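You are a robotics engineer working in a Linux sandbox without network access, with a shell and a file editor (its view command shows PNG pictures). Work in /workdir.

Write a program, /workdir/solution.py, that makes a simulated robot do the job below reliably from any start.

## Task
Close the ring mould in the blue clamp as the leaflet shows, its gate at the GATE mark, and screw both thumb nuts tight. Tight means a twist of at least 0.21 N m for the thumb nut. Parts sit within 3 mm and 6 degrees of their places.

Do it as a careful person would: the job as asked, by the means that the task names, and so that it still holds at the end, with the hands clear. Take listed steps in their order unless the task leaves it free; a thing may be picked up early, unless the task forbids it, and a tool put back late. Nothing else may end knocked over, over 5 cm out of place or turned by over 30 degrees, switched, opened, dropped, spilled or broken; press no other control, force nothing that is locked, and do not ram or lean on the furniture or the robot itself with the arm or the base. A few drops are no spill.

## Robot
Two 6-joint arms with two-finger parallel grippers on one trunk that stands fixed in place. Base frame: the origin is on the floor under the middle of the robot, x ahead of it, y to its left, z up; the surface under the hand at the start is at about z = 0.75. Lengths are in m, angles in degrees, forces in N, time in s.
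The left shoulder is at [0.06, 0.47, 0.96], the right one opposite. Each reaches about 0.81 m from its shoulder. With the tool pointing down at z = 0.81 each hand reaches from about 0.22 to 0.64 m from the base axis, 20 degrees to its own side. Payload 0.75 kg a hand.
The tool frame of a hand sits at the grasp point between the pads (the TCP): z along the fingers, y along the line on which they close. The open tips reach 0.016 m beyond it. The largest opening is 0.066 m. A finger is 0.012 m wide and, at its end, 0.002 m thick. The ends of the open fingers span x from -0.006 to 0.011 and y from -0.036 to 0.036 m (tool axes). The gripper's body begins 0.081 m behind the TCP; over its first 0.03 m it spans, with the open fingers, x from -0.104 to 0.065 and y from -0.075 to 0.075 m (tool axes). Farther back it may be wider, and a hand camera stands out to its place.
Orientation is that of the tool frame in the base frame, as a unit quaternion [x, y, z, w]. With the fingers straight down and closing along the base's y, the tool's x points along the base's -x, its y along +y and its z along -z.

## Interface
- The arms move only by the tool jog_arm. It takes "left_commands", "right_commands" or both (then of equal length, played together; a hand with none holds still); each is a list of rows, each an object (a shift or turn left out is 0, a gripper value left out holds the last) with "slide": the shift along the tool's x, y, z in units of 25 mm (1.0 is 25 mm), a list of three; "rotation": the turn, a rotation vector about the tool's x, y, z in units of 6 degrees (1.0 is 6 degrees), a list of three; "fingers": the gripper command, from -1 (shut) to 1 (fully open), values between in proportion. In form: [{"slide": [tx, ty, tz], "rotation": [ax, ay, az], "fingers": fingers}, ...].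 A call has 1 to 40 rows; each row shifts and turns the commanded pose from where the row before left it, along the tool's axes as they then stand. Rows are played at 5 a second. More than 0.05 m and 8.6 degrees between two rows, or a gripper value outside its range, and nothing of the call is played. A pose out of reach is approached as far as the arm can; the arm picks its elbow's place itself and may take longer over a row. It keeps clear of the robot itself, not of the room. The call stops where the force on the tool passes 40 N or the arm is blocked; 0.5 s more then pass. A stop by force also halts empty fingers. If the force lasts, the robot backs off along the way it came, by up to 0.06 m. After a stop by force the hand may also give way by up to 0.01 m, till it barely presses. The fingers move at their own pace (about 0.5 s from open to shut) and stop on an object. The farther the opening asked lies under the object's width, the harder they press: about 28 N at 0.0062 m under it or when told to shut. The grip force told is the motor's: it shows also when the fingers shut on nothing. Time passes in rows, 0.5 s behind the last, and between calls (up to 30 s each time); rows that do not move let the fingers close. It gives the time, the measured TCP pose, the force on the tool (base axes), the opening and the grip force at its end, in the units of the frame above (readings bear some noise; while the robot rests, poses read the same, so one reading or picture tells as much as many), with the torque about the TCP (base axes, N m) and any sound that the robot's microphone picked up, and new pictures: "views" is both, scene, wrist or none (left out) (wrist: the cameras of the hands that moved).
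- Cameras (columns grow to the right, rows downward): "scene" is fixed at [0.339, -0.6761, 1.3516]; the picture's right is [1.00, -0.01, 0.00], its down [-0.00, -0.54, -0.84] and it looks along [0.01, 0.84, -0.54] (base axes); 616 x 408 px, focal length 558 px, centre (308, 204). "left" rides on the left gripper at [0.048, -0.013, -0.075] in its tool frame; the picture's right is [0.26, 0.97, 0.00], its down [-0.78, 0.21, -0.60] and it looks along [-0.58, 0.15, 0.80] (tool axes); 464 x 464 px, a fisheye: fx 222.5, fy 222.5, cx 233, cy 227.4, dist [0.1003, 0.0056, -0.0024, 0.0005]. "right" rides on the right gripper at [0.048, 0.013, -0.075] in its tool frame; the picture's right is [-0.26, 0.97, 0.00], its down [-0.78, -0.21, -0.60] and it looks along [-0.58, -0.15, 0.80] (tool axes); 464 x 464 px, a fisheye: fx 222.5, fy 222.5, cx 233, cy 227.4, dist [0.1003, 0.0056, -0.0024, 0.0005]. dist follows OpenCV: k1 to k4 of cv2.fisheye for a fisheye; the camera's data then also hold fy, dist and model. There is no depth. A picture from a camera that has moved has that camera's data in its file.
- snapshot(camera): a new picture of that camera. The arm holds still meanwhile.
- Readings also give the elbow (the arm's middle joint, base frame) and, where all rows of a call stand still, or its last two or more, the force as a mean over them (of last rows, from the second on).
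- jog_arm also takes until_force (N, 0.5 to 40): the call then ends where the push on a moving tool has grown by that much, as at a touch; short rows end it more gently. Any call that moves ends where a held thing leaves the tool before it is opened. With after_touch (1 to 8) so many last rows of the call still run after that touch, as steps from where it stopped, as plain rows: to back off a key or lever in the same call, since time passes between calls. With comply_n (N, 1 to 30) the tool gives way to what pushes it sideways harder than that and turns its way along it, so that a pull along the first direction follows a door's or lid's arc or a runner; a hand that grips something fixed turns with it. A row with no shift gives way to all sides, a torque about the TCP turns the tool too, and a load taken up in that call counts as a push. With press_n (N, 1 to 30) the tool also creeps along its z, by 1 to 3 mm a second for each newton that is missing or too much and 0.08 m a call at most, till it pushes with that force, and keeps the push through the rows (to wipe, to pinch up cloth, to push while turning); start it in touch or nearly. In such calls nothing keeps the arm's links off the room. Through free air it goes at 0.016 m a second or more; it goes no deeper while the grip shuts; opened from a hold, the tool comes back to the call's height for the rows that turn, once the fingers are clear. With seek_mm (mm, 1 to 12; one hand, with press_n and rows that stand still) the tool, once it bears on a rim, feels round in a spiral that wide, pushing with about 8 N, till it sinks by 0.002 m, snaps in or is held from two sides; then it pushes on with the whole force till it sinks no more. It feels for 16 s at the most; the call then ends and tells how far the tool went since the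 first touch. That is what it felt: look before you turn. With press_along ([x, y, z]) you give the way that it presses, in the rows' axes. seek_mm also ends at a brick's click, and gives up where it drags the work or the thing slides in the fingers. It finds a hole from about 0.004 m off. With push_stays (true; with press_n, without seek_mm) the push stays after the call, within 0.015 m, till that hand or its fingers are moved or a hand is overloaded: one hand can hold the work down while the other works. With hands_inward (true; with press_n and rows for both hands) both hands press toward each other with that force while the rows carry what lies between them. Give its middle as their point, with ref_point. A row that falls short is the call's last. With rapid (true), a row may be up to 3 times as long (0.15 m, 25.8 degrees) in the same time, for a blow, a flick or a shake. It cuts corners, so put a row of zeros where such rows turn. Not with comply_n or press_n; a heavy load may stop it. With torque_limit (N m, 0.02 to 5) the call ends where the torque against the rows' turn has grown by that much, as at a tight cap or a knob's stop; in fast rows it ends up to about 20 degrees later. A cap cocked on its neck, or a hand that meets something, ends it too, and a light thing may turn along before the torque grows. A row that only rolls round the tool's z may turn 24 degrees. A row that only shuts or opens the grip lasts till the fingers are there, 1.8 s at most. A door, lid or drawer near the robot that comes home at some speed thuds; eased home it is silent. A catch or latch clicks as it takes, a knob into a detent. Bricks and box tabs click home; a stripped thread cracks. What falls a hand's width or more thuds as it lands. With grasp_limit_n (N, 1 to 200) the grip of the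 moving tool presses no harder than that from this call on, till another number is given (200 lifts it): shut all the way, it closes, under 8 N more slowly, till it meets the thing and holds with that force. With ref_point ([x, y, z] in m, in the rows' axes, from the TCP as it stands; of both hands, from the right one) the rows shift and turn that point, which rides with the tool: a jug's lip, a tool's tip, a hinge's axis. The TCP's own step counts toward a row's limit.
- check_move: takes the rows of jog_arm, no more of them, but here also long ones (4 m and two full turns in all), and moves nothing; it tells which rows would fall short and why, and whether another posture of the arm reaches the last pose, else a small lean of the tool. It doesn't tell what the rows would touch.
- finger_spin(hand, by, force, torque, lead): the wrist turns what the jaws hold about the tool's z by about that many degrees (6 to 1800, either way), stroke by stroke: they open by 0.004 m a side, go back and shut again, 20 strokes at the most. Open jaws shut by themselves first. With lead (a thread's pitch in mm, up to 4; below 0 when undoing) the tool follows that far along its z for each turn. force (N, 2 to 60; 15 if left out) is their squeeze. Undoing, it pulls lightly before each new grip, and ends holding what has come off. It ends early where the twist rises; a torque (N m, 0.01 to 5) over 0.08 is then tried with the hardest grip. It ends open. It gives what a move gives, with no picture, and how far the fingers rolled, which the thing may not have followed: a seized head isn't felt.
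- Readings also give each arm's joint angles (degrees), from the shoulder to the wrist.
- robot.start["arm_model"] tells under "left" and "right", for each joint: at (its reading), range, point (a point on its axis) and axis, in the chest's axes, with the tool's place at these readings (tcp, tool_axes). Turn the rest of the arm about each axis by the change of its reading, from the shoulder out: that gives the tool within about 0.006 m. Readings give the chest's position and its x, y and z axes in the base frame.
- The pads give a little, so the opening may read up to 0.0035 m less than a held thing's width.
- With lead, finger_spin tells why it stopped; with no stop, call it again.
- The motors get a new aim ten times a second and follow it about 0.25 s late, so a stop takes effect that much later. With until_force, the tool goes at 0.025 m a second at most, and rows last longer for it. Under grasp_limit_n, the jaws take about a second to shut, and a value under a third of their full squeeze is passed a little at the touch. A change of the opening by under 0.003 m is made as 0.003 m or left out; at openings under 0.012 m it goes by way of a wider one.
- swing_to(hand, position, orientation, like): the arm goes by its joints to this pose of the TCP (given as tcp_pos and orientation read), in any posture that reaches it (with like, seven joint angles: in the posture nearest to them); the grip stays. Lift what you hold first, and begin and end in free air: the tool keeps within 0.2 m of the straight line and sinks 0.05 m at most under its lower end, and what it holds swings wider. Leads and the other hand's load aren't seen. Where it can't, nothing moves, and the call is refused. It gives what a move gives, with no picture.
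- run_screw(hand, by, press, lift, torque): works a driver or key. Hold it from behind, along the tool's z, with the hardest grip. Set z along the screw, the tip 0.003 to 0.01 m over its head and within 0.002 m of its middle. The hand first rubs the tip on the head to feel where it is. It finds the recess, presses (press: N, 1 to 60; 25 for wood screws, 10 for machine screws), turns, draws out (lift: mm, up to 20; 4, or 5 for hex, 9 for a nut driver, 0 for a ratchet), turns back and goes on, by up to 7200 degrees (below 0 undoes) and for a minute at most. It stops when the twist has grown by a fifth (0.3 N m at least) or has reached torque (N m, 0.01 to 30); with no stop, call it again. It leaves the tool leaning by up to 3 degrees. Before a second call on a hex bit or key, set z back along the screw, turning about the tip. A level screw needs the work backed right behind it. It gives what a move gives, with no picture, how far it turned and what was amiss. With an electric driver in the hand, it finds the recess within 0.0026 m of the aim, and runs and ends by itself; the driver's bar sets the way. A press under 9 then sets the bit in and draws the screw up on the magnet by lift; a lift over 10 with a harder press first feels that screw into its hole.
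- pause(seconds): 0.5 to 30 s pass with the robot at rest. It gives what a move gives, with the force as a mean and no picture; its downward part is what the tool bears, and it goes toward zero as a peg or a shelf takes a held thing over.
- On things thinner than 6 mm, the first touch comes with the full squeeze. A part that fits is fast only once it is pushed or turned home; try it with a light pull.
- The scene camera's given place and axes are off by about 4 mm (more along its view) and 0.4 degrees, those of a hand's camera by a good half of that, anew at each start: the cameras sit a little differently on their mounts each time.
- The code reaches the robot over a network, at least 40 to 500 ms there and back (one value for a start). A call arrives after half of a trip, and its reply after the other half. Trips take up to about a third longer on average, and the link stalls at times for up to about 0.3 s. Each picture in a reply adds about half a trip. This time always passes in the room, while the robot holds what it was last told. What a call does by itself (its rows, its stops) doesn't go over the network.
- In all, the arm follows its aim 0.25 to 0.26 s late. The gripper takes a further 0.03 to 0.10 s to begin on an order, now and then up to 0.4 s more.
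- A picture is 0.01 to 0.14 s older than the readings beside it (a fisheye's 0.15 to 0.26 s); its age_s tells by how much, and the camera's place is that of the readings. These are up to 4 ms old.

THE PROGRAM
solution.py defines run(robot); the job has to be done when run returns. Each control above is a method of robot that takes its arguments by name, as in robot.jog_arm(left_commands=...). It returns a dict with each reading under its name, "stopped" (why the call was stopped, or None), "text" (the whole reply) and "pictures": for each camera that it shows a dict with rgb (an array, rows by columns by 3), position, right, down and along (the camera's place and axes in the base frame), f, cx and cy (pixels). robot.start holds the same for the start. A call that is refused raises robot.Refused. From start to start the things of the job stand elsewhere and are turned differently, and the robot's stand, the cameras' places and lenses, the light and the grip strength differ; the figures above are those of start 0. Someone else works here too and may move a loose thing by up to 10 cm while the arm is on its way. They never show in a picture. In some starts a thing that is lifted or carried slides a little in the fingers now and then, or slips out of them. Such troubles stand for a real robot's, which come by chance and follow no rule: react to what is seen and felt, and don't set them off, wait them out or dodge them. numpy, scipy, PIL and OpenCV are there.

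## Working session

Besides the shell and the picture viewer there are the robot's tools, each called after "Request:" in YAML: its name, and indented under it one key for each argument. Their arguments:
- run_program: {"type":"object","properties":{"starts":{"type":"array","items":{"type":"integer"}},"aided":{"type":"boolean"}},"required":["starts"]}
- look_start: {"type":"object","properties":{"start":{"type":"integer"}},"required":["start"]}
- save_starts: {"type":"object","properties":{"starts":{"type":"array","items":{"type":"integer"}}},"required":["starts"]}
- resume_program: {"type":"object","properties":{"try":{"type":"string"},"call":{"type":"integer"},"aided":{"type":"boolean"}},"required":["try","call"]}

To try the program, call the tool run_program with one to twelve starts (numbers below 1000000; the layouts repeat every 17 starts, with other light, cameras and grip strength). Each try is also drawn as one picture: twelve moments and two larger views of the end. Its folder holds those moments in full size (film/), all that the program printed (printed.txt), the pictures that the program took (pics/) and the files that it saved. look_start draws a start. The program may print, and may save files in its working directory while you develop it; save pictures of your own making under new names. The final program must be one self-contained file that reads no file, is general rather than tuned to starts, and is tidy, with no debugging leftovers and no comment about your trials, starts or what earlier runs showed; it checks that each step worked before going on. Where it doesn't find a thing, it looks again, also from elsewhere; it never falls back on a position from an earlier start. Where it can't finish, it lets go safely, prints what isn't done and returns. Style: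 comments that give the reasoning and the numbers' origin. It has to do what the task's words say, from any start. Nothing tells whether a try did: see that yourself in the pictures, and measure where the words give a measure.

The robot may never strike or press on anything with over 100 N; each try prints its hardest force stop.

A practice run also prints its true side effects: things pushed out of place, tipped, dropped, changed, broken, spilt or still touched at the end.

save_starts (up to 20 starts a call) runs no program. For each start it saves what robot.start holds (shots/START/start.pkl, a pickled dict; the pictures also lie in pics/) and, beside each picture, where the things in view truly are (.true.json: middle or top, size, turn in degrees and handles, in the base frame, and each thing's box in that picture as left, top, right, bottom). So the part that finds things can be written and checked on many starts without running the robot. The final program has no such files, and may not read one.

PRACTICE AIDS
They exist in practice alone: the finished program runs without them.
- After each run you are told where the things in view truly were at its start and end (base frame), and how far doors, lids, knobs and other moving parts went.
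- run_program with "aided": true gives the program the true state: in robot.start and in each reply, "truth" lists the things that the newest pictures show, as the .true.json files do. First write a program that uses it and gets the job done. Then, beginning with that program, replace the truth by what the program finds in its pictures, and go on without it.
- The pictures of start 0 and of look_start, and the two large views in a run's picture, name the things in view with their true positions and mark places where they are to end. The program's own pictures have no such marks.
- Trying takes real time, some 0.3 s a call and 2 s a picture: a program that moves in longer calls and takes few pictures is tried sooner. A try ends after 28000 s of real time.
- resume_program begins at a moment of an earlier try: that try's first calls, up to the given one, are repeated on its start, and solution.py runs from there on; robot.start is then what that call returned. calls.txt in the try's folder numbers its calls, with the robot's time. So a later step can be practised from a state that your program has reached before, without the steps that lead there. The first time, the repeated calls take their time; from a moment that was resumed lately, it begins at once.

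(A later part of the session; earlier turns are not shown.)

```bash
cd /workdir; cat dev/src/70_steps.py; cat dev/hook.py dev/exp.py dev/build.sh
```

```text
# ---------------------------------------------------------------- the steps

ATTEMPTS = 5
DRAG = 4, 6, 8, 11, 14  # N: the soft arm is led ahead by these forces in turn, until the clamp has followed
NUT_START, NUT_SEAT, PITCH = 71.5, 64, 1.25  # mm; a nut drops 4.5 mm over the stud's tip before the thread begins
RUN_DOWN = 1950 * DEG  # that leaves a nut 0.7 mm short of its seat
STROKE = 155 * DEG  # the wrist rolls this far to either side
# The twist asked for (0.21 N m), the wrist's friction (up to 0.1) and a reserve; the fingers slip at about 0.55.
TIGHT = 0.36
TWIST_RATE = 0.016 / DEG  # N m per radian, once a nut bears on its spacer


class Moulder(Job):
    def steps(self):
        """The steps in the leaflet's order, as (name, action); places are in mm, the entry height last."""
        p = self.parts

        def installing(part, base, place, entry):
            return f"putting in a {part.name}", lambda again: self.install(part, base, frame(np.array(place) * MM), entry * MM, again)

        yield "finding the parts", self.survey
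        yield "drawing the clamp nearer", self.draw_near
        yield installing(p.pink, p.clamp, (0, 0, 14), 8)
        for pin, hole in zip(p.pins, PIN_HOLES):
            yield installing(pin, p.pink, (*hole, 7), 9)
        yield installing(p.core, p.pink, (*CORE_HOLE, 7), 9)
        yield installing(p.yellow, p.pink, (0, 0, 16), 11)
        yield "drawing the clamp nearer", self.draw_near  # the halves may have been in its way
        yield installing(p.plate, p.clamp, (0, 0, 46), 30)
        for spacer, x in zip(p.spacers, STUDS):
            yield installing(spacer, p.clamp, (x, 0, 54), 22)
        for nut, x in zip(p.nuts, STUDS):
            yield installing(nut, p.clamp, (x, 0, NUT_START), 4.5)
        yield "screwing the nuts down", self.run_down
        yield "tightening the nuts", self.tighten
        yield "seeing that both nuts are down on their spacers", self.inspect

    def persist(self, action):
        """Carry out a step; after trouble, free the hands and begin it anew."""
        for attempt in range(ATTEMPTS):
            try:
                if attempt:
                    self.free_hands()
                return action(attempt > 0)
            except (Trouble, self.robot.Refused, ValueError, cv2.error) as trouble:  # the last two: a fit broke down
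                print(f"Trouble: {trouble}")
        raise Trouble(f"a step failed {ATTEMPTS} times")

    def free_hands(self):
        """Stand what a hand holds on the table, and draw back a hand that is down among the things."""
        for arm in self.left, self.right:
            arm.relax()
            if not arm.held and arm.opening < 0.05:
                arm.fingers(arm.opening + 0.01)
            rise = TABLE + LIFT - carry(arm.tool, arm.point())[2]
            if rise > 0:
                arm.line(self.within_reach(arm, raised(arm.tool, rise)))
        for arm in self.left, self.right:
            if arm.held:
                self.set_down(arm, self.free_places(arm.held))

    def draw_near(self, again):
        """Slide the clamp by a stud until an upright hand reaches both, as far as there is room for that."""
        arm, clamp = self.left, self.parts.clamp
        if again:
            self.look_again(clamp)
        for _ in range(4):
            if overreach(arm, clamp.pose) < 0:
                return
            pull = plan_pull(arm, clamp, self.clutter(clamp.pose[:2, 3] + [-0.04, 0.03], clamp), self.around())
            if pull is None:
                return
            hold = inv(clamp.pose) @ pull.tool
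            self.travel(arm, raised(pull.tool, 0.065))
            arm.fingers(STUD_OPENING)
            self.see_clamp(arm.look())
            for height in 0.06, 0.03, 0:
                arm.settle(raised(clamp.pose @ hold, height), 1.5 * MM, 2 * MM)
            arm.close_on("stud", 8 * MM)
            start = arm.tool
            for force in DRAG:
                arm.line(frame(pull.direction * pull.length) @ start, 4 * MM, force * pull.direction)
                if (arm.tool - start)[:3, 3] @ pull.direction > pull.length - 4 * MM:
                    break
            arm.relax()
            arm.fingers(STUD_OPENING)
            for way in [(carry(arm.tool, TIPS) - carry(start, TIPS)) * [1, 1, 0] / 10] * 10:
                self.shift(clamp, pulled(clamp.pose, pull.stud, way))
            arm.line(raised(arm.tool, 0.065))
            self.look_again(clamp)

    def install(self, part, base, seat, entry, again):
        """Bring a part to the pose `seat` on `base`, which it enters from `entry` higher."""
        if again:
            self.draw_near(again)
            if self.seated(part, base, seat) and part not in self.parts.nuts:
                return
            if part.base is self.parts.board:
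                self.look_again(part.base)
            self.find([part], part.pose)
        self.fetch(part, base.pose @ seat)
        self.put(self.left, base, seat, entry)
        self.let_go(self.left)
        if not self.seated(part, base, seat):
            raise Trouble(f"the {part.name} isn't seen in its place")

    def seated(self, part, base, seat):
        """Whether the part is seen within 2.5 mm and 4 degrees of its place.

        Of a pin only the end is seen, so it takes two pictures to tell its height.
        """
        arm, needed = self.left, 2 if part.mirrors else 1
        for roll in (None, 60, -60, 120)[:needed + 2]:
            if roll:
                self.travel(arm, viewpoint(arm, carry(base.pose, seat[:3, 3]), 0.16, roll, 15))
            view = arm.look()
            self.confirm(view, self.parts.clamp)
            pose = level(base.pose @ seat)
            likeness = search(view, part, pose[2, 3], pose[:2, 3], 4 * MM, yaw_of(pose), 1)[0][0]
            seen = locate(view, part, pose, 4 * MM, PLACED, self.around(part))
            needed -= bool(likeness > 0.35 and seen and norm((seen.pose - pose)[:3, 3]) < 2.5 * MM
                           and norm(rotvec(inv(pose) @ seen.pose)[:2 if part.round else 3]) < 4 * DEG)
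            if not needed:
                part.pose, part.floor, part.base = pose, pose[2, 3], base
                return True
        return False

    # ---- the nuts

    def bites(self, arm):
        """Give the held nut a first turn, and tell by a light pull whether the thread has caught."""
        def turn_nut(angle):
            centre = frame(arm.held.pose[:3, 3])
            poses = [centre @ turn(Z, -share * angle) @ inv(centre) @ arm.tool for share in np.linspace(0, 1, 20)[1:]]
            arm.follow([arm.joints_for(pose) for pose in poses], -1 * Z)

        angle = min(STROKE - arm.joints[5], 130 * DEG)
        turn_nut(angle)
        before = arm.tool
        arm.line(raised(before, 8 * MM), 3 * MM, 0 * Z)
        if (arm.tool - before)[2, 3] > 3 * MM:
            turn_nut(-angle)
            return False
        arm.held.turned = angle
        return True

    def grasp_nut(self, nut, roll, point):
        """Close the upright hand on a nut on its stud, with `point` of the tool on its axis and the wrist at `roll`."""
        def pose():
            tool = frame(nut.pose[:3, 3] + 9 * MM * Z) @ DOWN
            return tool @ turn(Z, roll - arm.joints_for(tool @ frame(-point))[5]) @ frame(-point)

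        arm = self.left
        nut.pose[2, 3] = TABLE + max(NUT_SEAT, NUT_START - PITCH * nut.turned / (2 * np.pi)) * MM
        arm.fingers(nut.width + 8 * MM)
        if apart(arm.tool, pose()) < 0.01 and arm.tool[2, 3] < pose()[2, 3] + 0.01:
            arm.roll(roll - arm.aim[5])
            self.confirm(arm.look(), self.parts.clamp, 0)  # the strokes make it creep
        else:
            self.travel(arm, raised(pose(), 0.025))
            self.see_clamp(arm.look())
            arm.settle(raised(pose(), 0.012), 1.5 * MM, 2 * MM)
        arm.settle(pose(), 1 * MM, 1 * MM)
        arm.close_on(nut.name, nut.width)

    def run_down(self, again):
        """Run both nuts nearly home; one that went all the way alone would tip the plate."""
        arm = self.left
        if again:
            self.look_again(self.parts.clamp)
        for nut in self.parts.nuts:
            while nut.turned < RUN_DOWN - 20 * DEG:
                self.grasp_nut(nut, -STROKE, TIPS * Z)  # on the wrist's own axis, nothing else has to move
                nut.turned += arm.roll(min(2 * STROKE, RUN_DOWN - nut.turned))
                if arm.twist() > 0.25:
                    break

    def tighten(self, again):
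        """Turn the nuts by turns, until each has been found tight after the other one."""
        if again:
            self.look_again(self.parts.clamp)
        tight = self.most_twist = 0  # the plate shares the load out, so the twist at one nut tells of both
        for nut in self.parts.nuts * 12:
            tight = tight + 1 if self.wrench(nut) else 0
            if tight == 3:
                self.left.fingers(nut.width + 8 * MM)
                return
        raise Trouble("the nuts don't get tight")

    def wrench(self, nut):
        """Turn a nut by up to 100 degrees, in steps that shrink as the twist grows; tell whether it is tight."""
        arm, felt = self.left, [0]
        self.grasp_nut(nut, -50 * DEG, TIPS)  # in the middle of the pads, or a high twist squeezes it out
        while arm.joints[5] < 50 * DEG and min(felt[-2:]) < TIGHT:
            nut.turned += arm.roll(np.clip(0.6 * (TIGHT - self.most_twist) / TWIST_RATE, 2.5 * DEG, 12 * DEG), 4 * DEG)
            felt.append(arm.twist())
            self.most_twist = max(self.most_twist, felt[-1])
            arm.check_grip(nut.name, nut.width)
        arm.relax()
        return min(felt[-2:]) >= TIGHT

    def inspect(self, again):
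        """A nut that had jammed higher up would feel tight too."""
        self.free_hands()
        self.look_again(self.parts.clamp)
        for nut, x in zip(self.parts.nuts, STUDS):
            if not self.seated(nut, self.parts.clamp, frame(np.array([x, 0, NUT_SEAT]) * MM)):
                raise Trouble("a nut isn't seen on its spacer")

    def withdraw(self, again):
        self.free_hands()
        self.park(self.left)
        self.park(self.right)


def run(robot):
    job = Moulder(robot)
    steps = list(job.steps())
    try:
        while steps:
            job.persist(steps[0][1])
            del steps[0]
        print("The mould is closed and both nuts are tight.")
    except Trouble as trouble:
        print(f"Gave up, for {trouble}. Not done:", "; ".join(name for name, _ in steps))
    try:
        job.persist(job.withdraw)
    except Trouble:
        print("The hands could not be cleared.")


# ================= DEV HOOK
import pickle, time, traceback, sys
np.set_printoptions(precision=2, suppress=True, linewidth=200)
LOGF = open("dev.log", "w")
def say(*a):
    print(f"[{REC.n}]", *a, file=LOGF, flush=True)
class REC:
    n = 0; log = []
class Recorder:
    def __init__(s, robot):
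        s.robot = robot; s.start = robot.start; s.Refused = robot.Refused
    def __getattr__(s, name):
        def call(**k):
            r = getattr(s.robot, name)(**k); REC.n += 1
            slim = dict(r)
            if r.get("pictures"):
                slim["pictures"] = {c: dict(p, rgb=cv2.imencode(".png", p["rgb"])[1]) for c, p in r["pictures"].items()}
            REC.log.append((name, k, slim))
            if r["stopped"] or "out of reach" in r["text"]: say("STOP", name, r["stopped"], "reach" in r["text"])
            return r
        return call
def true_pose(t):
    return frame(t["centre"][:2] + [t["foot_top_z"][0]], Z * t["yaw"] * DEG)
NAMES = {"clamp": "mould clamp", "pink half": "pink mould half", "yellow half": "yellow mould half"}
def truths(reply, part):
    return [t for t in reply.get("truth") or [] if t["name"] == NAMES.get(part.name, part.name)]
def p6(T):
    return np.r_[T[:3, 3] / MM, rotvec(T) / DEG]
def trace(cls, name, show):
    f = getattr(cls, name)
    def g(*a, **k):
        r = f(*a, **k); say(name, *show(r, *a, **k)); return r
    setattr(cls, name, g)
_best = best_fit
FITS = []
def best_fit(view, part, guesses, *a):
    r = _best(view, part, guesses, *a)
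    say("  fit", part.name, f"share {r.share:.2f} match {r.match:.2f} score {r.score:.2f}", p6(inv(guesses[0]) @ r.pose))
    FITS.append((REC.n, part.name, view.eye, r.pose, r.match))
    return r
def _err(arm, tool):
    return np.r_[(tool - arm.tool)[:3, 3] / MM, rotvec(tool @ inv(arm.tool)) / DEG]
trace(Arm, "line", lambda r, arm, tool, step=0, force=None: (arm.side[0], "err", _err(arm, tool), "F", force, "bias", arm.bias / DEG))
trace(Arm, "settle", lambda r, arm, tool, *a, **k: (norm(carry(tool, arm.point()) - carry(arm.tool, arm.point())) < 2.5 * MM or a[0] > 1.2 * MM, (carry(tool, arm.point()) - carry(arm.tool, arm.point())) / MM))
trace(Arm, "fingers", lambda r, arm, o: (f"{o/MM:.1f} -> {arm.opening/MM:.1f}",))
trace(Job, "sink", lambda r, *a: (f"left {r/MM:.2f}",)); Job.sink = staticmethod(Job.sink)
trace(Job, "calibrate", lambda r, job, arm, anchor: (arm.side, arm.offset / DEG, p6(anchor.pose), arm.mount[:3, 3] / MM))
_so = Job.solve_offsets
def _so2(arm, anchor, s):
    r = _so(arm, anchor, s); say("solve", len(s), f"{r:.2f}", arm.offset / DEG); return r
Job.solve_offsets = staticmethod(_so2)
LOOKS = []
_look = Arm.look
def _look2(arm):
    v = _look(arm); LOOKS.append((REC.n, arm.side, v.tool, arm.mount, v.opening, arm.calibrated, arm.held and arm.held.name, arm.grip)); return v
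Arm.look = _look2
def dev_run(robot, body):
    rec = Recorder(robot); t0 = time.process_time()
    try:
        body(rec)
    except Exception:
        say(traceback.format_exc()); _print(traceback.format_exc()[-60:])
    finally:
        pickle.dump((robot.start, REC.log, FITS), open("rec.pkl", "wb")); pickle.dump((getattr(REC, "base", 0), LOOKS), open("looks.pkl", "wb")); pickle.dump(CASES, open("cases.pkl", "wb")); say("cpu", time.process_time() - t0)
trace(Job, "spot", lambda r, job, view, part, *a: (part.name, *((r.sure, f"like {r.likeness:.2f} share {r.share:.2f} match {r.match:.2f} score {r.score:.2f}", p6(r.pose)) if r else ("-",))))
def report(job, reply, only=None):
    for part in job.around():
        ts = truths(reply, part)
        if ts and only in (None, part):
            t = min(ts, key=lambda t: norm(np.array(t["centre"][:2]) - part.pose[:2, 3]))
            d = p6(inv(true_pose(t)) @ part.pose); d[:3] = (part.pose - true_pose(t))[:3, 3] / MM
            if part.round: d[5] = 0
            elif part.turns == 2: d[5] = (d[5] + 90) % 180 - 90
            say("vs truth", part.name, d, t["centre"], t["tilt"])
ARMKEYS = "balked hold offset calibrated bias grip aim mount shoulder links".split()
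def checkpoint(job, tag):
    idx = lambda p: None if p is None else job.everything.index(p)
    st = dict(n=REC.n, start=job.robot.start, arms=[dict({k: getattr(a, k) for k in ARMKEYS}, held=idx(a.held)) for a in (job.left, job.right)],
              parts=[(p.pose, p.floor, idx(p.base)) for p in job.everything], turned=[p.turned for p in job.parts.nuts])
    pickle.dump(st, open(f"ck_{tag}.pkl", "wb")); say("checkpoint", tag)
def restore(robot, path):
    st = pickle.load(open(path, "rb")); now = robot.start; robot.start = st["start"]; job = Moulder(robot); REC.n = REC.base = st["n"]
    at = lambda i: None if i is None else job.everything[i]
    for p, (pose, floor, base) in zip(job.everything, st["parts"]): p.pose, p.floor, p.base = pose, floor, at(base)
    for p, t in zip(job.parts.nuts, st.get('turned', ())): p.turned = t
    for a, d in zip((job.left, job.right), st["arms"]):
        a.__dict__.update(d); a.held = at(d["held"]); a.read(now)
    return job
_take = Job.take
def _take2(job, plan, part):
    say("take", part.name, plan.arm.side, f"cost {plan.cost:.1f} lean {np.degrees(np.arccos(-plan.tool[2,2])):.0f}", plan.arm.joints_for(plan.tool) / DEG); return _take(job, plan, part)
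Job.take = _take2

trace(Moulder, "bites", lambda r, *a: (r,))
trace(Moulder, "seated", lambda r, job, part, *a: (part.name, r))
trace(Moulder, "wrench", lambda r, job, nut: (r, f"turned {nut.turned / DEG:.0f}", " ".join(f"{100 * t:.0f}" for t in TW), TW.clear() or "", [t["yaw"] for t in truths(job.left.reply, nut)]))
TW = []
_tw = Arm.twist
def _tw2(arm):
    TW.append(_tw(arm)); return TW[-1]
Arm.twist = _tw2
_pp = plan_pull
def plan_pull(arm, clamp, *a):
    r = _pp(arm, clamp, *a); say("pull", f"over {overreach(arm, clamp.pose) / MM:.0f}", r and (r.stud / MM, r.direction, round(r.length / MM)), p6(clamp.pose)); return r
_search = search
def search(view, part, *a, **k):
    r = _search(view, part, *a, **k)
    if len(r) == 1: say("  fit search", part.name, f"{r[0][0]:.2f}")
    return r
_print = print
def print(*a, **k):
    if "file" in k: _print(*a, **k)
    if "file" not in k: say("PRINT", *a, *([traceback.format_exc()] if sys.exc_info()[0] not in (None, Trouble) else []))
CASES = []
def _case(name):
    f = getattr(Moulder, name)
    def g(job, *a, **k):
        idx = lambda p: None if p is None else job.everything.index(p)
        c = dict(kind=name, n=REC.n, state=[(None if p.pose is None else p.pose.copy(), p.floor, idx(p.base)) for p in job.everything],
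                 args=[("part", idx(x)) if isinstance(x, Part) else x for x in a if not isinstance(x, (View, Arm))])
        CASES.append(c); r = f(job, *a, **k); c["result"] = r if name == "confirm" else r and (r.sure, r.pose) if name == "spot" else None
        return r
    setattr(Moulder, name, g)
for _n in "confirm", "spot", "feel_grip": _case(_n)
_run = run
def body(robot):
    job = restore(robot, f"/workdir/runs/{RESUME[0]}/ck_{RESUME[1]}.pkl") if RESUME else Moulder(robot)
    steps = list(job.steps())
    for number, (name, action) in enumerate(steps):
        if RESUME and number <= RESUME[1] or number > LAST: continue
        say("=====", number, name, f"t={job.left.reply['t']:.0f}")
        job.persist(action); checkpoint(job, number)
    job.free_hands(); job.park(job.left); job.park(job.right); print("done")
def run(robot):
    dev_run(robot, body)
RESUME = None
LAST = 99
#!/bin/bash
# build.sh [extra files]: solution.py = src/* + extras
cd /workdir; cat dev/src/*.py > solution.py; for f in "$@"; do cat dev/$f >> solution.py; done; python3 -m py_compile solution.py && rm -rf __pycache__
```

```bash
cd /workdir; cat dev/src/50_plan.py; cat dev/d5.py; cat dev/sum.py; ls runs | tail -15
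```

```text
# ---------------------------------------------------------------- choosing grasps

DOWN = frame(rotation=np.diag([-1.0, 1.0, -1.0]))  # fingers down; the camera is on the side of -x
BODY_PLANES = ConvexHull(BODY).equations
ROOM_TO_RELEASE = 6 * MM  # how much wider than the part the fingers open
# The robot won't bring these points of the hand (rail ends, motor, wrist) nearer to its trunk than this x; found with check_move.
BULK, TRUNK = np.array([(0, -60, -120), (0, 60, -120), (-90, 0, -120), (0, 0, -200)]) * MM, 0.197
LIFT = 0.1  # the highest that a part is carried over the table: 24 mm over the studs


def hand_gaps(tool, opening, obstacles):
    """The gaps between the hand and the table, the trunk and each solid near it."""
    corners = carry(tool, np.vstack([on_finger(np.vstack(FINGER), side, opening) for side in (-1, 1)] + [BODY]))
    gaps = [corners[:, 2].min() - TABLE, carry(tool, BULK)[:, 0].min() - TRUNK]
    for part in obstacles:
        if apart(part.pose, tool) < part.radius + 0.17:
            local, to_tool = carry(inv(part.pose), corners), inv(tool) @ part.pose
            for solid, cloud in zip(part.solids, part.clouds):
                gap = np.maximum(solid.outside(local), local[:, 2] - solid.top).min()
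                points = carry(to_tool, cloud)
                folded = np.c_[points[:, 0], abs(points[:, 1]) - opening / 2, points[:, 2]]
                for where, planes in [(points, BODY_PLANES)] + [(folded, planes) for planes in FINGER_PLANES]:
                    gap = min(gap, (where @ planes[:, :3].T + planes[:, 3]).max(1).min())
                gaps.append(gap)
    return np.array(gaps)


def strain(arm, tool, rise):
    """How awkward a pose is for the arm, from which it also has to go up by `rise`; inf if it can't."""
    high = raised(tool, rise)
    if min(arm.reserve(tool), arm.reserve(high)) < 0:
        return np.inf
    joints = arm.joints_for(high)
    balks = sum(abs(arm.joints_for(tool) - balked).max() < 8 * DEG for balked in arm.balked)
    return (max(0, 42 * DEG - joints[2]) / (20 * DEG)) ** 2 + 0.1 * (joints[5] / (90 * DEG)) ** 2 + 4 * balks


def easiest(arm, choices, opening, obstacles, rise, limit=np.inf):
    """Of (cost, tool pose, anything) choices the cheapest under `limit`, counting strain and nearness to obstacles."""
    def nearness(tool):
        gaps = hand_gaps(tool, opening, obstacles)
        return 3 * np.exp(-gaps / (2 * MM)).sum() if gaps.min() > -0.5 * MM else np.inf

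    # Both take time to work out, so they are only added to the choice that is in the lead.
    surcharges = (lambda tool: strain(arm, tool, rise)), nearness
    queue = sorted((cost, number, 0, tool, extra) for number, (cost, tool, extra) in enumerate(choices))
    while queue and queue[0][0] < limit:
        cost, number, added, tool, extra = queue[0]
        if added == len(surcharges):
            return cost, tool, extra
        heapq.heapreplace(queue, (cost + surcharges[added](tool), number, added + 1, tool, extra))
    return np.inf, None, None


def likenesses(part, pose):
    return [pose @ turn(Z, 2 * np.pi * k / part.turns) for k in range(part.turns)]


def holds(part, upright):
    """The ways to hold a part, as (cost, pose of the tool in the part).

    Leaning about the line of closing leaves the pads flat on the part, and each 10 degrees
    of it add some 30 mm to the arm's reach.
    """
    if part.round:
        headings, shifts = [0], [0]
    else:
        across = 0 if part.solids[0].high[0] > part.solids[0].high[1] else np.pi / 2
        headings, shifts = across + np.arange(2 // part.turns) * np.pi, (-20, -10, 0, 10, 20)
    for heading, shift, lean in itertools.product(headings, shifts, [0] if upright else range(-20, 51, 10)):
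        corner = (TIP_FRONT - TIPS)[0] * abs(np.sin(lean * DEG))
        tips = frame([shift * MM, 0, part.pinch + corner]) @ turn(Y, -lean * DEG) @ DOWN
        yield (lean / 22) ** 2 + (shift / 15) ** 2, turn(Z, heading) @ tips @ frame(-TIPS)


def ways_to_take(part, pose, hold):
    """Choices for easiest(). The far plate may be taken askew: the closing pads set it square."""
    tips, across = frame(carry(hold, TIPS)), hold[:3, 1]
    skews = [(0, 0)] if part.turns != 2 else itertools.product((0, -10, 10, -20, 20, -27, 27), (0, -4, 4, -8, 8))
    for (skew, roll), likeness in itertools.product(skews, likenesses(part, pose)):
        askew = turn(Z, skew * DEG) @ turn(np.cross(across, Z), roll * DEG)
        lower = part.width / 2 * abs(np.sin(roll * DEG))  # so that the higher fingertip still meets the part's side
        yield (skew / 10) ** 2 + (roll / 3) ** 2, likeness @ raised(tips, -lower) @ askew @ inv(tips) @ hold, likeness


def plan_move(arm, part, source, goals, obstacles, upright=False, limit=np.inf):
    """The cheapest way for one arm to take the part from the pose `source` to one of the (cost, pose) `goals`."""
    best = SimpleNamespace(cost=limit, arm=None)
    for cost, hold in sorted(holds(part, upright), key=lambda way: way[0]):
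        if cost >= best.cost:
            break
        taking, tool, likeness = easiest(arm, ways_to_take(part, source, hold), part.opening, obstacles, 0.05, best.cost - cost)
        if tool is not None:
            putting, _, goal = best_way_to_put(arm, part, hold, goals, obstacles, best.cost - cost - taking)
            if goal is not None:
                best = SimpleNamespace(cost=cost + taking + putting, arm=arm, tool=tool, source=likeness, goal=goal)
    return best


def best_way_to_put(arm, part, hold, goals, obstacles, limit=np.inf):
    """The result of easiest() for a part that is held so; its last item is the pose that the part gets."""
    choices = [(cost, pose @ hold, pose) for cost, goal in goals for pose in likenesses(part, goal)]
    rise = TABLE + LIFT - choices[0][2][2, 3] if choices else 0
    return easiest(arm, choices, part.width + ROOM_TO_RELEASE, obstacles, rise, limit)


def viewpoint(arm, target, distance, roll=0, lean=0, sideways=0):
    """A pose that shows `target` in the upper half of the picture, where no finger is; angles in degrees.

    The outward lean is changed as far as the arm needs.
    """
    outward = turn(Z, np.arctan2(*(target - arm.shoulder)[1::-1]))
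    in_tool = arm.mount[:3, 3] * [1, 0, 1] + carry(turn(Y, -6 * DEG), distance * Z)
    for more in sorted(range(-30, 80, 3), key=abs):
        attitude = outward @ turn(X, sideways * DEG) @ turn(Y, -(lean + more) * DEG) @ turn(Z, roll * DEG) @ DOWN
        tool = frame(target) @ attitude @ frame(-in_tool)
        if arm.reserve(tool) > 0 and arm.joints_for(tool)[2] > 30 * DEG:
            return tool
    raise Trouble("a place is too far away to be looked at")


# ---------------------------------------------------------------- sliding the clamp

UPRIGHT_REACH = 0.575  # from the shoulder; an upright hand at a nut then still has the elbow bent by 30 degrees
GYRATION = 0.065  # the clamp's friction torque over its friction force, from how it turns when pulled at a stud
STUD_OPENING = 22 * MM


def overreach(arm, pose):
    """How far the farther stud of a clamp at this pose is beyond an upright hand's reach."""
    return norm((carry(pose, np.outer(STUDS, X) * MM) - arm.shoulder)[:, :2], axis=1).max() - UPRIGHT_REACH


def pulled(pose, stud, way):
    """The clamp's pose after its stud (a point in the clamp) has been drawn along a short `way`."""
    at = carry(pose, stud)
    lever = (at - pose[:3, 3]) * [1, 1, 0]
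    return frame(at + way, np.cross(lever, way) / (lever @ lever + GYRATION ** 2)) @ frame(-at) @ pose


def plan_pull(arm, clamp, clutter, obstacles):
    """The pull at a stud that does most to bring both studs within reach, or None if none gains 5 mm.

    The fingers close along the pull, for across it the stud would slip out.
    """
    def room(pose):
        return clutter.query(carry(pose, clamp.footprint))[0].min()

    pulls, margin = [], min(8 * MM, room(clamp.pose) - 1 * MM)
    for x, direction in itertools.product(STUDS, ring(36)):
        stud, pose = np.array([x, 0, 26]) * MM, clamp.pose
        for length in np.arange(5, 100, 5) * MM:
            pose = pulled(pose, stud, 5 * MM * direction)
            if room(pose) < margin:
                break
            if overreach(arm, pose) < overreach(arm, clamp.pose) - 5 * MM:
                pulls.append((max(overreach(arm, pose), -0.012) + 0.15 * length, stud, direction, length))
    for _, stud, direction, length in sorted(pulls, key=lambda pull: pull[0]):
        tips = frame(carry(clamp.pose, stud), Z * np.arctan2(direction[1], direction[0]))
        choices = []
        for heading, skew, lean, roll in itertools.product((-90, 90), (0, -20, 20), (0, -15, 15), (0, -5, 5)):
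            tool = tips @ turn(Z, (heading + skew) * DEG) @ turn(X, roll * DEG) @ turn(Y, lean * DEG) @ DOWN @ frame(-TIPS)
            at_end = strain(arm, frame(direction * length) @ tool, 0.06)
            choices.append(((skew / 20) ** 2 + (lean / 20) ** 2 + (roll / 6) ** 2 + at_end, tool, None))
        cost, tool, _ = easiest(arm, choices, STUD_OPENING, obstacles, 0.06)
        if cost < 6:
            return SimpleNamespace(tool=tool, stud=stud, direction=direction, length=length)
    return None
from cases import *
import copy
def rel_flat(part):
    b=part.base;r=level(inv(b.pose)@part.pose);r[2,3]=part.floor-b.floor;return b.pose@r
R=[]
for d in sorted(glob.glob('/workdir/runs/04[3]*')+glob.glob('/workdir/runs/037*')):
    nm=d.split('/')[-1];takes=[]
    for c in cases(nm,'confirm','locating'):
        if c.args and c.args[0]==0.006 and c.arm.side=='left':
            job,part=c.job,c.part;delta=np.zeros(3);bz=np.nan
            if part.base is job.parts.board:
                p0=part.pose.copy();job.confirm(c.view,part,.006);a=part.pose.copy();part.pose=p0
                if job.confirm(c.view,part.base):
                    bz=(carry(part.base.pose,inv(part.base.pose)[:3]@a[:,3]*[1,1,0])[2]-TABLE)/MM
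                    f=locate(c.view,part,rel_flat(part),.006,(3,3,.1,.1,.1,1),job.around())
                    if f: delta=(f.pose-a)[:3,3]@level(c.arm.tool)[:3,:3]/MM
            takes.append((c.n,delta,bz,np.degrees(np.arccos(-c.arm.tool[2,2]))))
    seen=set()
    for c in cases(nm,'feel_grip','locating'):
        job=c.job;t=[k for k in takes if k[0]<c.n]
        if not t or t[-1][0] in seen or c.arm.side!='left' or apart(c.part.pose,job.parts.clamp.pose)>.07: continue
        t=t[-1];seen.add(t[0]);tp=min(c.truth,key=lambda t:norm(t['centre']-c.arm.tool[:3,3]));tk=[t for t in c.all if t['name']=='pink mould half'][0]
        job.confirm(c.view,job.parts.clamp);pink=job.parts.pink;k0=pink.pose.copy();k1=locate(c.view,pink,rel_flat(pink),0,SEATED,job.around());job.confirm(c.view,pink,0,SEATED)
        def err(k): return (carry(c.part.pose,[0,0,.01])-carry(k@inv(true_pose(tk)),tp['centre']))@level(c.arm.tool)[:3,:3]/MM
        e=err(pink.pose);e1=err(k1.pose) if k1 else e;e0=err(k0)
        R.append([t[3],t[2],*e,*e1,*e0,*t[1]]);print(c.run,c.n,f'lean {t[3]:.0f} boardz {t[2]:.1f} err',e.round(1),'relpink',e1.round(1),'nopink',e0.round(1),'delta',t[1].round(1))
R=np.array(R);np.save('/tmp/d5.npy',R)
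for k,lab in (2,'now'),(5,'relpink'),(8,'nopink'): print(lab,R[:,k:k+3].mean(0),R[:,k:k+3].std(0),'+delta',(R[:,k:k+3]+R[:,11:]).mean(0),(R[:,k:k+3]+R[:,11:]).std(0))
"""one-screen summary of runs: sum.py PREFIX [-v]"""
import sys,glob,re
for d in sorted(glob.glob(f'/workdir/runs/{sys.argv[1]}*')):
    print('##',d.split('/')[-1]);out=''
    for l in open(d+'/dev.log'):
        m=re.match(r'\[(\d+)\] (.*)',l.rstrip())
        if not m: continue
        n,t=m.groups()
        if t.startswith('====='): out+=f' {t.split()[1]}@{n}:'
        elif t.startswith('take'): w=re.search(r'(left|right) cost (\S+) lean (\d+)',t);out+=f' {w[1][0].upper()}{w[2]}/{w[3]}'
        elif t.startswith('sink'): out+=' s'+f'{float(t.split()[-1]):.1f}'
        elif t.startswith('seated'): out+=' ok' if 'True' in t else ' N'
        elif t.startswith('bites'): out+=' bit' if 'True' in t else ' NOBITE'
        elif t.startswith('settle False'): out+=' ~'
        elif t.startswith("STOP"): out+="R" if t.endswith("None True") else "" if "left the tool" in t else f" !{n} {t[13:70]}!"
        elif t.startswith(("PRINT Trouble","Trace")): out+=f" !{n} {t[15:55]}!"
        elif t.startswith('cpu'): out+=' cpu'+t[3:7]
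    print(out.strip())
038_start27
039_start27
040_start27
041_start30
042_start33
043_start35
043_start36
043_start37
043_start38
043_start39
043_start40
043_start41
043_start42
043_start43
043_start44
```

```bash
cd /workdir; for d in runs/035* runs/037* runs/043*; do echo -n "$(basename $d): "; grep -B4 "seated brass core" $d/dev.log | grep -E "fit brass|seated|search" | sed -E 's/ +/ /g; s/fit brass core share//; s/fit search brass core/L/; s/seated brass core//' | cut -c1-90 | tr '\n' '|'; echo; done; cat dev/cases.py
```

```text
035_start19: [203] fit search clamp 0.46|[203] L 0.78|[203]  1.00 match 0.88 score 0.76 [-0.32 0.7 0.3 0.41 -0.73 0. ]|[203]  True|
035_start20: [208] fit search clamp 0.50|[208] L 0.84|[208]  1.00 match 0.81 score 0.60 [ 0.48 1.64 0.47 0.66 -0.2 -0.05]|[208]  True|
035_start21: [449] fit search clamp 0.48|[449] L 0.00|[449]  1.00 match 0.67 score 0.44 [-0.32 -1.25 0.29 0.1 0.46 -0. ]|[449]  False|[495] fit search clamp 0.46|[495] L 0.85|[495]  1.00 match 0.72 score 0.55 [ 0.23 0.72 0.56 2.02 -2.17 0.38]|[495]  True|
035_start22: [224] fit search clamp 0.32|[224] L 0.75|[224]  1.00 match 0.87 score 0.68 [ 0.46 -0.51 0.17 -0.37 0.81 -0. ]|[224]  True|
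035_start23: [231] fit search clamp 0.44|[231] L 0.83|[231]  1.00 match 0.77 score 0.63 [ 0.78 0.19 0.51 0.19 1.25 -0.04]|[231]  True|
035_start24: [194] fit search clamp 0.41|[194] L 0.79|[194]  1.00 match 0.86 score 0.73 [-0.49 -0.56 0.62 -0.23 0.67 -0. ]|[194]  True|
035_start25: 
035_start26: 
035_start27: 
035_start28: [218] fit search clamp 0.46|[218] L 0.80|[218]  1.00 match 0.83 score 0.71 [-0.7 -0.37 0.93 -0.41 0.1 -0. ]|[218]  True|
037_start24: [199] L 0.79|[199]  1.00 match 0.78 score 0.68 [ 0.31 -1. 0.11 -0.46 0.2 0. ]|[199] L 0.79|[199]  1.00 match 0.83 score 0.62 [ 0.4 -0.14 3.03 0.13 -6.97 0.01]|[199]  True|
037_start25: [349] L 0.81|[349]  1.00 match 0.96 score 0.75 [0.08 1.11 0.4 2.44 0.84 0.17]|[349]  True|
037_start26: 
037_start27: [256] L 0.83|[256]  1.00 match 0.76 score 0.66 [-0.11 0.73 0.34 1.49 -0.19 0.05]|[256] L 0.83|[256]  1.00 match 0.71 score 0.65 [-0.3 1.59 0.43 1.32 -0.56 0.03]|[256]  True|
037_start29: [272] L 0.80|[272]  1.00 match 0.72 score 0.54 [ 0.23 -0.3 0.3 -0.48 0.93 -0. ]|[272] L 0.80|[272]  1.00 match 0.70 score 0.54 [ 0.24 -0.99 0.42 0.23 0.05 0. ]|[272]  True|
037_start30: 
037_start31: [223] L 0.80|[223]  1.00 match 0.76 score 0.63 [-0.14 -0.29 -0.25 0.54 -0.83 -0. ]|[223] L 0.80|[223]  1.00 match 0.87 score 0.60 [-0.81 -0.28 2.8 -0.71 6.45 -0.01]|[223]  True|
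037_start32: [207] L 0.81|[207]  1.00 match 0.84 score 0.74 [-0.15 -0.58 -0.08 -0.34 -0.33 -0. ]|[207] L 0.81|[207]  1.00 match 0.84 score 0.74 [-1. -0.53 0.04 -0.36 -0.52 -0. ]|[207]  True|
037_start33: [229] L 0.84|[229]  1.00 match 0.77 score 0.59 [ 0.38 1.36 0.6 0.91 -0.82 -0.03]|[229] L 0.84|[229]  1.00 match 0.80 score 0.59 [ 1.05 0.88 0.61 0.95 -0.38 0.01]|[229]  True|
037_start34: [218] L 0.80|[218]  1.00 match 0.86 score 0.71 [-0.73 0.69 0.37 0.8 0.48 -0.03]|[218]  True|
043_start35: [271] L 0.77|[271]  1.00 match 0.92 score 0.78 [ 0.15 0.38 0.73 0.29 -0.42 0. ]|[271]  True|
043_start36: [211] L 0.87|[211]  1.00 match 0.74 score 0.58 [-0.49 1.35 0.33 -0.44 1.48 0.04]|[211] L 0.87|[211]  1.00 match 0.79 score 0.59 [-0.94 0.61 0.39 -0.11 1.18 0.01]|[211]  True|
043_start37: [235] L 0.80|[235]  1.00 match 0.81 score 0.68 [ 0.65 0.65 0.25 -0.03 -0.37 0. ]|[235] L 0.80|[235]  1.00 match 0.94 score 0.64 [-0.36 1.93 2. 7.23 1.38 0.06]|[235]  True|
043_start38: [253] L 0.87|[253]  1.00 match 0.82 score 0.67 [-1.03 0.66 1.98 0.56 -0.39 -0.01]|[253] L 0.87|[253]  1.00 match 0.81 score 0.69 [-0.14 0.18 0.77 0.05 -0.56 -0. ]|[253]  True|
043_start39: [363] L 0.81|[363]  1.00 match 0.63 score 0.43 [-0.26 0.2 0.3 -0.86 0.2 -0. ]|[363] L 0.81|[363]  1.00 match 0.66 score 0.54 [-1.2 -0.38 -0.19 -0.03 -1.17 0.01]|[363]  False|[378] L 0.78|[378]  1.00 match 0.53 score 0.43 [-0.1 0.24 0.03 -1.3 0.26 -0.01]|[378] L 0.78|[378]  1.00 match 0.78 score 0.57 [-1.33 0.07 0.41 -0.86 -3.38 -0.03]|[378]  False|[442] L 0.80|[442]  1.00 match 0.57 score 0.42 [-0.27 -0.24 0.02 -1.13 0.34 -0.02]|[442] L 0.80|[442]  1.00 match 0.61 score 0.53 [-0.49 -0.48 -0.08 0.78 -1.13 0.02]|[442]  False|[508] L 0.80|[508]  1.00 match 0.62 score 0.41 [-0.36 0.07 0.21 -1.04 0.18 -0. ]|[508] L 0.80|[508]  1.00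 match 0.60 score 0.51 [-0.6 -0.19 0.09 1.79 -1.19 0.01]|[508]  False|[571] L 0.79|[571]  1.00 match 0.60 score 0.45 [-0.53 -0.94 0.05 -2.23 0.6 -0.01]|[571] L 0.79|[571]  1.00 match 0.62 score 0.45 [-0.52 -0.63 -0.16 -1.31 0.13 0. ]|[571]  True|
043_start40: [191] L 0.81|[191]  1.00 match 0.85 score 0.69 [-0.74 -0.23 0.68 -0.52 1.68 0.02]|[191]  True|
043_start41: [206] L 0.79|[206]  1.00 match 0.89 score 0.72 [-0.14 -0.84 0.47 -0.51 0.42 -0.01]|[206]  True|
043_start42: [322] L -0.00|[322]  1.00 match 0.81 score 0.54 [-1.15 -1.07 0.2 -0.94 -0.31 0.01]|[322] L -0.00|[322]  1.00 match 0.29 score 0.11 [ 1.82 0.76 0.27 -0.76 0.57 -0.01]|[322]  False|[361] L 0.77|[361]  1.00 match 0.88 score 0.75 [ 0.56 -0.01 0.46 0.4 -0.51 0. ]|[361]  True|
043_start43: [336] L 0.82|[336]  1.00 match 0.86 score 0.73 [-0.37 0.86 1.16 1.61 0.81 0. ]|[336]  True|
043_start44: [249] L -0.00|[249]  1.00 match 0.81 score 0.54 [-0.57 -1.61 -0.06 0.17 0.4 -0. ]|[249] L -0.00|[249]  1.00 match 0.07 score 0.06 [ 1.98 -0.35 0.16 0.04 0.72 0.01]|[249]  False|[283] L 0.80|[283]  1.00 match 0.84 score 0.68 [-0.29 0.49 0.58 -0.03 0.33 0. ]|[283] L 0.80|[283]  1.00 match 0.89 score 0.67 [ 1.15 1.15 2.15 5.57 -5.7 -0.02]|[283]  True|
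"""recorded vision cases, with the job's state at that moment"""
import sys;sys.path.insert(0,'/workdir/dev')
from rp import *
os.makedirs('/tmp/rp',exist_ok=True);os.chdir('/tmp/rp');g=source();globals().update({k:v for k,v in g.items() if not k.startswith('__')})
NAMES={"clamp":"mould clamp","pink half":"pink mould half","yellow half":"yellow mould half"}
def true_pose(t): return frame(t["centre"][:2]+[t["foot_top_z"][0]],Z*t["yaw"]*DEG)
def cases(prefix,kind,name=None,only=None):
    for d in sorted(glob.glob(f'/workdir/runs/{prefix}*')):
        if not os.path.exists(d+'/cases.pkl'):continue
        start,log,_=pickle.load(open(d+'/rec.pkl','rb'));base,L=pickle.load(open(d+'/looks.pkl','rb'));L={l[0]:l for l in L};run=d.split('start')[-1]
        job=Moulder(SimpleNamespace(start=start));E=job.everything
        for c in pickle.load(open(d+'/cases.pkl','rb')):
            if c['kind']!=kind or c['n'] not in L or only and (int(run),c['n']) not in only:continue
            args=[E[a[1]] if isinstance(a,tuple) and a[0]=='part' else a for a in c['args']]
            n,side,tool,mount,op,cal,held,grip=L[c['n']]
            for p,(pose,floor,b) in zip(E,c['state']):p.pose,p.floor,p.base=pose,floor,None if b is None else E[b]
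            held=held and min((p for p in E if p.name==held and p.pose is not None),key=lambda p:norm((p.pose-tool)[:3,3]))
            part=args[0] if args else held
            if name and name not in part.name:continue
            r=fat(log[n-1-base][2]);arm=getattr(job,side);arm.tool,arm.mount,arm.opening,arm.held,arm.grip=tool,mount,op,held,grip
            yield SimpleNamespace(run=run,n=n,job=job,arm=arm,part=part,args=args[1:],result=c.get('result'),view=View(r['pictures'][side],tool,mount,op,held),
                truth=[t for t in r.get('truth') or [] if t['name']==NAMES.get(part.name,part.name)],all=r.get('truth'))
def tile(c,pose,text='',z=3,half=150):
    im=draw(g,c.view,c.part,pose,c.job.around(),z,half);cv2.putText(im,f'{c.run}:{c.n} {text}',(3,14),0,.5,(0,255,255),1);return im
```

```bash
cd /workdir; python3 dev/sum.py 043
```

```text
## 043_start35
0@0: 1@60: 2@86: L2.4/20 s0.5 ok 3@115: L1.6/20 s-1.5 ok 4@155: L2.2/20 s6.4 s6.6 s6.3 s6.5 s6.3 s-2.1 ok 5@235: L2.9/30 s0.1 ok 6@271: L0.9/0 s0.1 ok 7@305: 8@305: R3.3/10 s-0.3 L2.1/10 s-0.5 ok 9@380: L2.9/20 s7.1 s7.0 s-2.2 ok 10@426: R2.8/0 s-0.2 L1.2/0 s-2.4 ok 11@494: R0.2/0 s0.2 L0.1/0 s1.0 bit ok 12@562: R0.3/0 s0.3 L0.1/0 s1.4 bit ok 13@634: 14@730: 15@870: ok ok cpu 122
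## 043_start36
0@0: 1@57: 2@57: L1.9/20 s0.3 ok 3@89: L0.7/0 s-1.7 ok 4@124: L1.0/10 s6.7 s5.7 s-1.9 ok 5@173: L1.4/20 s-0.1 ok 6@211: L0.7/0 s-0.1 ok 7@246: 8@246: L4.3/30 s0.3 ok 9@290: L1.9/10 s-2.6 ok 10@328: L2.7/20 s22.7 s6.5 s6.3 s-2.3 ok 11@380: R0.5/10 s0.4 L0.1/0 s0.9 bit ok 12@456: R0.2/0 s0.4 L0.1/0 s1.2 bit ok 13@534: 14@639: 15@792: ok ok cpu 80.
## 043_start37
0@0: !20 the left hand's views of the clamp don't! 1@82: 2@82: L2.6/10 s-0.4 ok 3@115: L0.8/0 s-1.9 ok 4@156: L1.1/10 s-3.2 ok 5@195: L1.4/20 s1.7 ok 6@235: L0.7/0 s-0.0 ok 7@273: 8@273: R3.4/10 s0.8 L1.9/10 s14.5 s14.4 s14.3 s-0.1 ok 9@366: L2.9/10 s-2.8 ok 10@405: L3.8/20 s-2.2 ok 11@453: L2.2/0 s1.1 bit ok 12@483: R0.6/0 s1.4 L0.2/0 s1.7 bit ok 13@555: 14@657: 15@819: ok ok cpu 84.
## 043_start38
0@0: 1@67: 2@91: L2.1/20 s0.3 ok 3@124: L1.0/10 s5.6 s-2.0 ok 4@170: L1.6/10 s-2.4 ok 5@213: L2.5/20 s3.5 s3.2 ok 6@253: L0.7/0 !258 the yellow half isn't where it was seen! N L0.7/0 s0.4 ok 7@311: 8@311: R3.4/0 s0.2 L2.3/10 s-0.6 ok 9@385: L2.2/10 s-4.1 ok 10@423: L3.7/30 s23.6 s23.3 s7.5 s7.3 s7.3 s7.3 s7.5 s23.5 s23.3 s23.3 s-2.1 ok 11@524: R0.3/0 s1.4 L0.1/0 s0.9 bit ok 12@595: R0.3/0 s1.3 L0.1/0 s1.2 bit ok 13@668: 14@762: 15@920: ok ok cpu 110
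## 043_start39
0@0: 1@58: 2@79: L1.6/20 s0.3 ok 3@112: L1.7/20 s-1.8 ok 4@150: L2.8/30 s8.1 s7.7 s7.2 s7.8 s7.2 s7.6 s7.0 s7.5 s6.9 s7.4 s-1.7 ok 5@269: R0.5/0 s-0.1 L0.5/0 s8.0 s-0.4 N !363 the brass core isn't seen in its place! N !428 not found: brass core! N !494 not found: brass core! N !558 not found: brass core! ok 6@571: L0.8/0 s9.6 s8.0 s7.9 s8.2 s7.5 s8.1 s7.9 s8.2 s8.0 s7.8 s8.0 s10.4 !710 the yellow half doesn't go in! s0.1 N L0.8/0 s7.5 s10.7 s7.6 s8.0 s7.7 s10.6 s7.9 s10.1 s10.3 s8.2 s8.5 s7.6 !882 the yellow half doesn't go in! s0.1 N L0.8/0 s7.2 s10.4 s11.2 s7.9 s8.0 s7.8 s7.8 s8.0 s9.9 s8.2 s9.9 s7.8 !1055 the yellow half doesn't go in! s0.3 N L0.8/0 s9.3 s9.3 s7.4 s10.4 s7.7 s9.7 s7.8 s11.1 s10.6 s8.5 s10.0 s7.6 !1233 the yellow half doesn't go in! s-0.1 N L0.8/0 s9.7 s9.1 s7.4 s8.5 s7.9 s10.4 s7.7 s11.1 s10.6 s8.0 s9.3 s8.8 !1414 the yellow half doesn't go in! !1414  recent call last):! cpu 215
## 043_start40
0@0: 1@63: 2@63: L1.7/20 s0.3 ok 3@97: L0.8/0 s-2.0 ok 4@129: L0.8/0 s-2.2 ok 5@159: L0.5/0 s0.0 ok 6@191: L0.7/0 s-0.6 ok 7@222: 8@222: R5.1/20 s-2.0 L2.2/10 !274 the pressure plate has left the fingers! N L7.0/20 !313 the fingers aren't closed on the pressur! N L2.1/10 s30.8 s14.2 s14.0 s13.8 s13.4 s-1.4 ok 9@387: L2.5/10 s-2.1 ok 10@431: L2.5/10 s-2.0 ok 11@468: R0.4/0 s-0.6 L0.1/0 s0.9 bit ok 12@540: L0.5/0 s5.7 s0.8 bit ok 13@578: 14@677: 15@839: ok ok cpu 135
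## 043_start41
0@0: 1@71: 2@71: L1.7/20 s0.4 ok 3@105: L0.9/10 s-0.8 ok 4@143: L1.1/10 s-1.2 ok 5@177: L1.6/20 s-0.1 ok 6@206: L2.5/20 s-0.3 ok 7@238: 8@238: L5.5/40 s14.9 s14.8 s-0.6 ok 9@286: L2.8/20 s5.6 s-2.1 ok 10@335: L1.8/10 s-2.3 ok 11@380: R0.2/0 s-0.6 L0.1/0 s1.6 bit ok 12@451: R0.5/10 s-1.3 L0.1/0 s0.8 bit ok 13@522: 14@623: 15@780: ok ok cpu 92.
## 043_start42
0@0: 1@62: 2@84: L2.1/20 s0.4 ok 3@123: L3.1/30 s8.9 s8.8 s8.8 s8.8 s8.6 s8.8 s8.8 s8.5 s8.7 s9.0 s-0.1 ok 4@247: L1.8/20 s9.0 s8.7 s-0.3 ok 5@297: R0.5/0 !306 the brass core isn't where it was seen! N L4.0/40 s0.3 ok 6@361: L0.9/0 s9.7 s9.6 s10.7 s-0.1 ok 7@421: 8@421: R3.1/0 s0.2 L2.0/10 s-0.4 ok 9@493: R2.3/0 s-0.2 L1.2/0 s-2.6 ok 10@568: L2.9/20 s-2.1 ok 11@613: R0.2/0 s0.6 L0.1/0 s1.6 bit ok 12@680: R0.2/0 s0.5 L0.1/0 !737 the left arm doesn't get to where it is ! s0.5 N L0.1/0 s1.2 bit ok 13@804: ~ 14@914: 15@1072: ok ok cpu 142
## 043_start43
0@0: 1@58: 2@115: L2.1/20 s0.4 ok 3@150: L2.8/30 s-1.0 ok 4@186: R0.7/0 s-1.0 L0.5/0 s-0.7 ok 5@262: R0.5/0 s-0.1 L0.5/0 s0.3 ok 6@336: L2.7/10 s-0.6 ok 7@366: 8@366: R4.4/10 s-0.8 L2.5/10 s-0.9 ok 9@452: R2.7/0 s-0.5 L1.3/0 s-2.1 ok 10@528: R2.7/0 !537 the spacer isn't where it was seen! N R2.4/0 s-0.5 L1.2/0 s-2.2 ok 11@633: R0.4/0 s0.3 L0.2/0 s1.2 bit ok 12@704: R0.2/0 s0.2 L0.1/0 s1.2 bit ok 13@780: 14@885: 15@1051: ok ok cpu 194
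## 043_start44
0@0: 1@59: 2@59: L2.0/20 s1.4 ok 3@89: L2.8/30 s-1.6 ok 4@126: R0.9/0 s-0.0 L0.6/0 s-1.8 ok 5@197: R0.7/0 s-1.1 L0.6/0 !233 the brass core isn't where it was seen! N L1.5/20 s1.6 ok 6@283: L2.3/30 s-0.2 ok 7@321: 8@321: R17.0/40 s1.9 L3.1/10 !377 the pressure plate has left the fingers! N L2.8/10 !405 the pressure plate has left the fingers! N L2.7/10 !439 the pressure plate has left the fingers! N L2.6/10 s0.2 ok 9@502: R2.9/0 s-0.6 L1.3/0 s-3.0 ok 10@575: R3.2/10 s-0.2 L1.4/10 s-2.8 ok 11@650: R0.5/10 s0.5 L0.1/0 s0.6 bit ok 12@717: R0.9/10 s0.6 L0.4/0 s5.7 s5.6 s6.3 s5.8 s1.4 bit ok 13@831: 14@944: 15@1082: ok ok cpu 176
```

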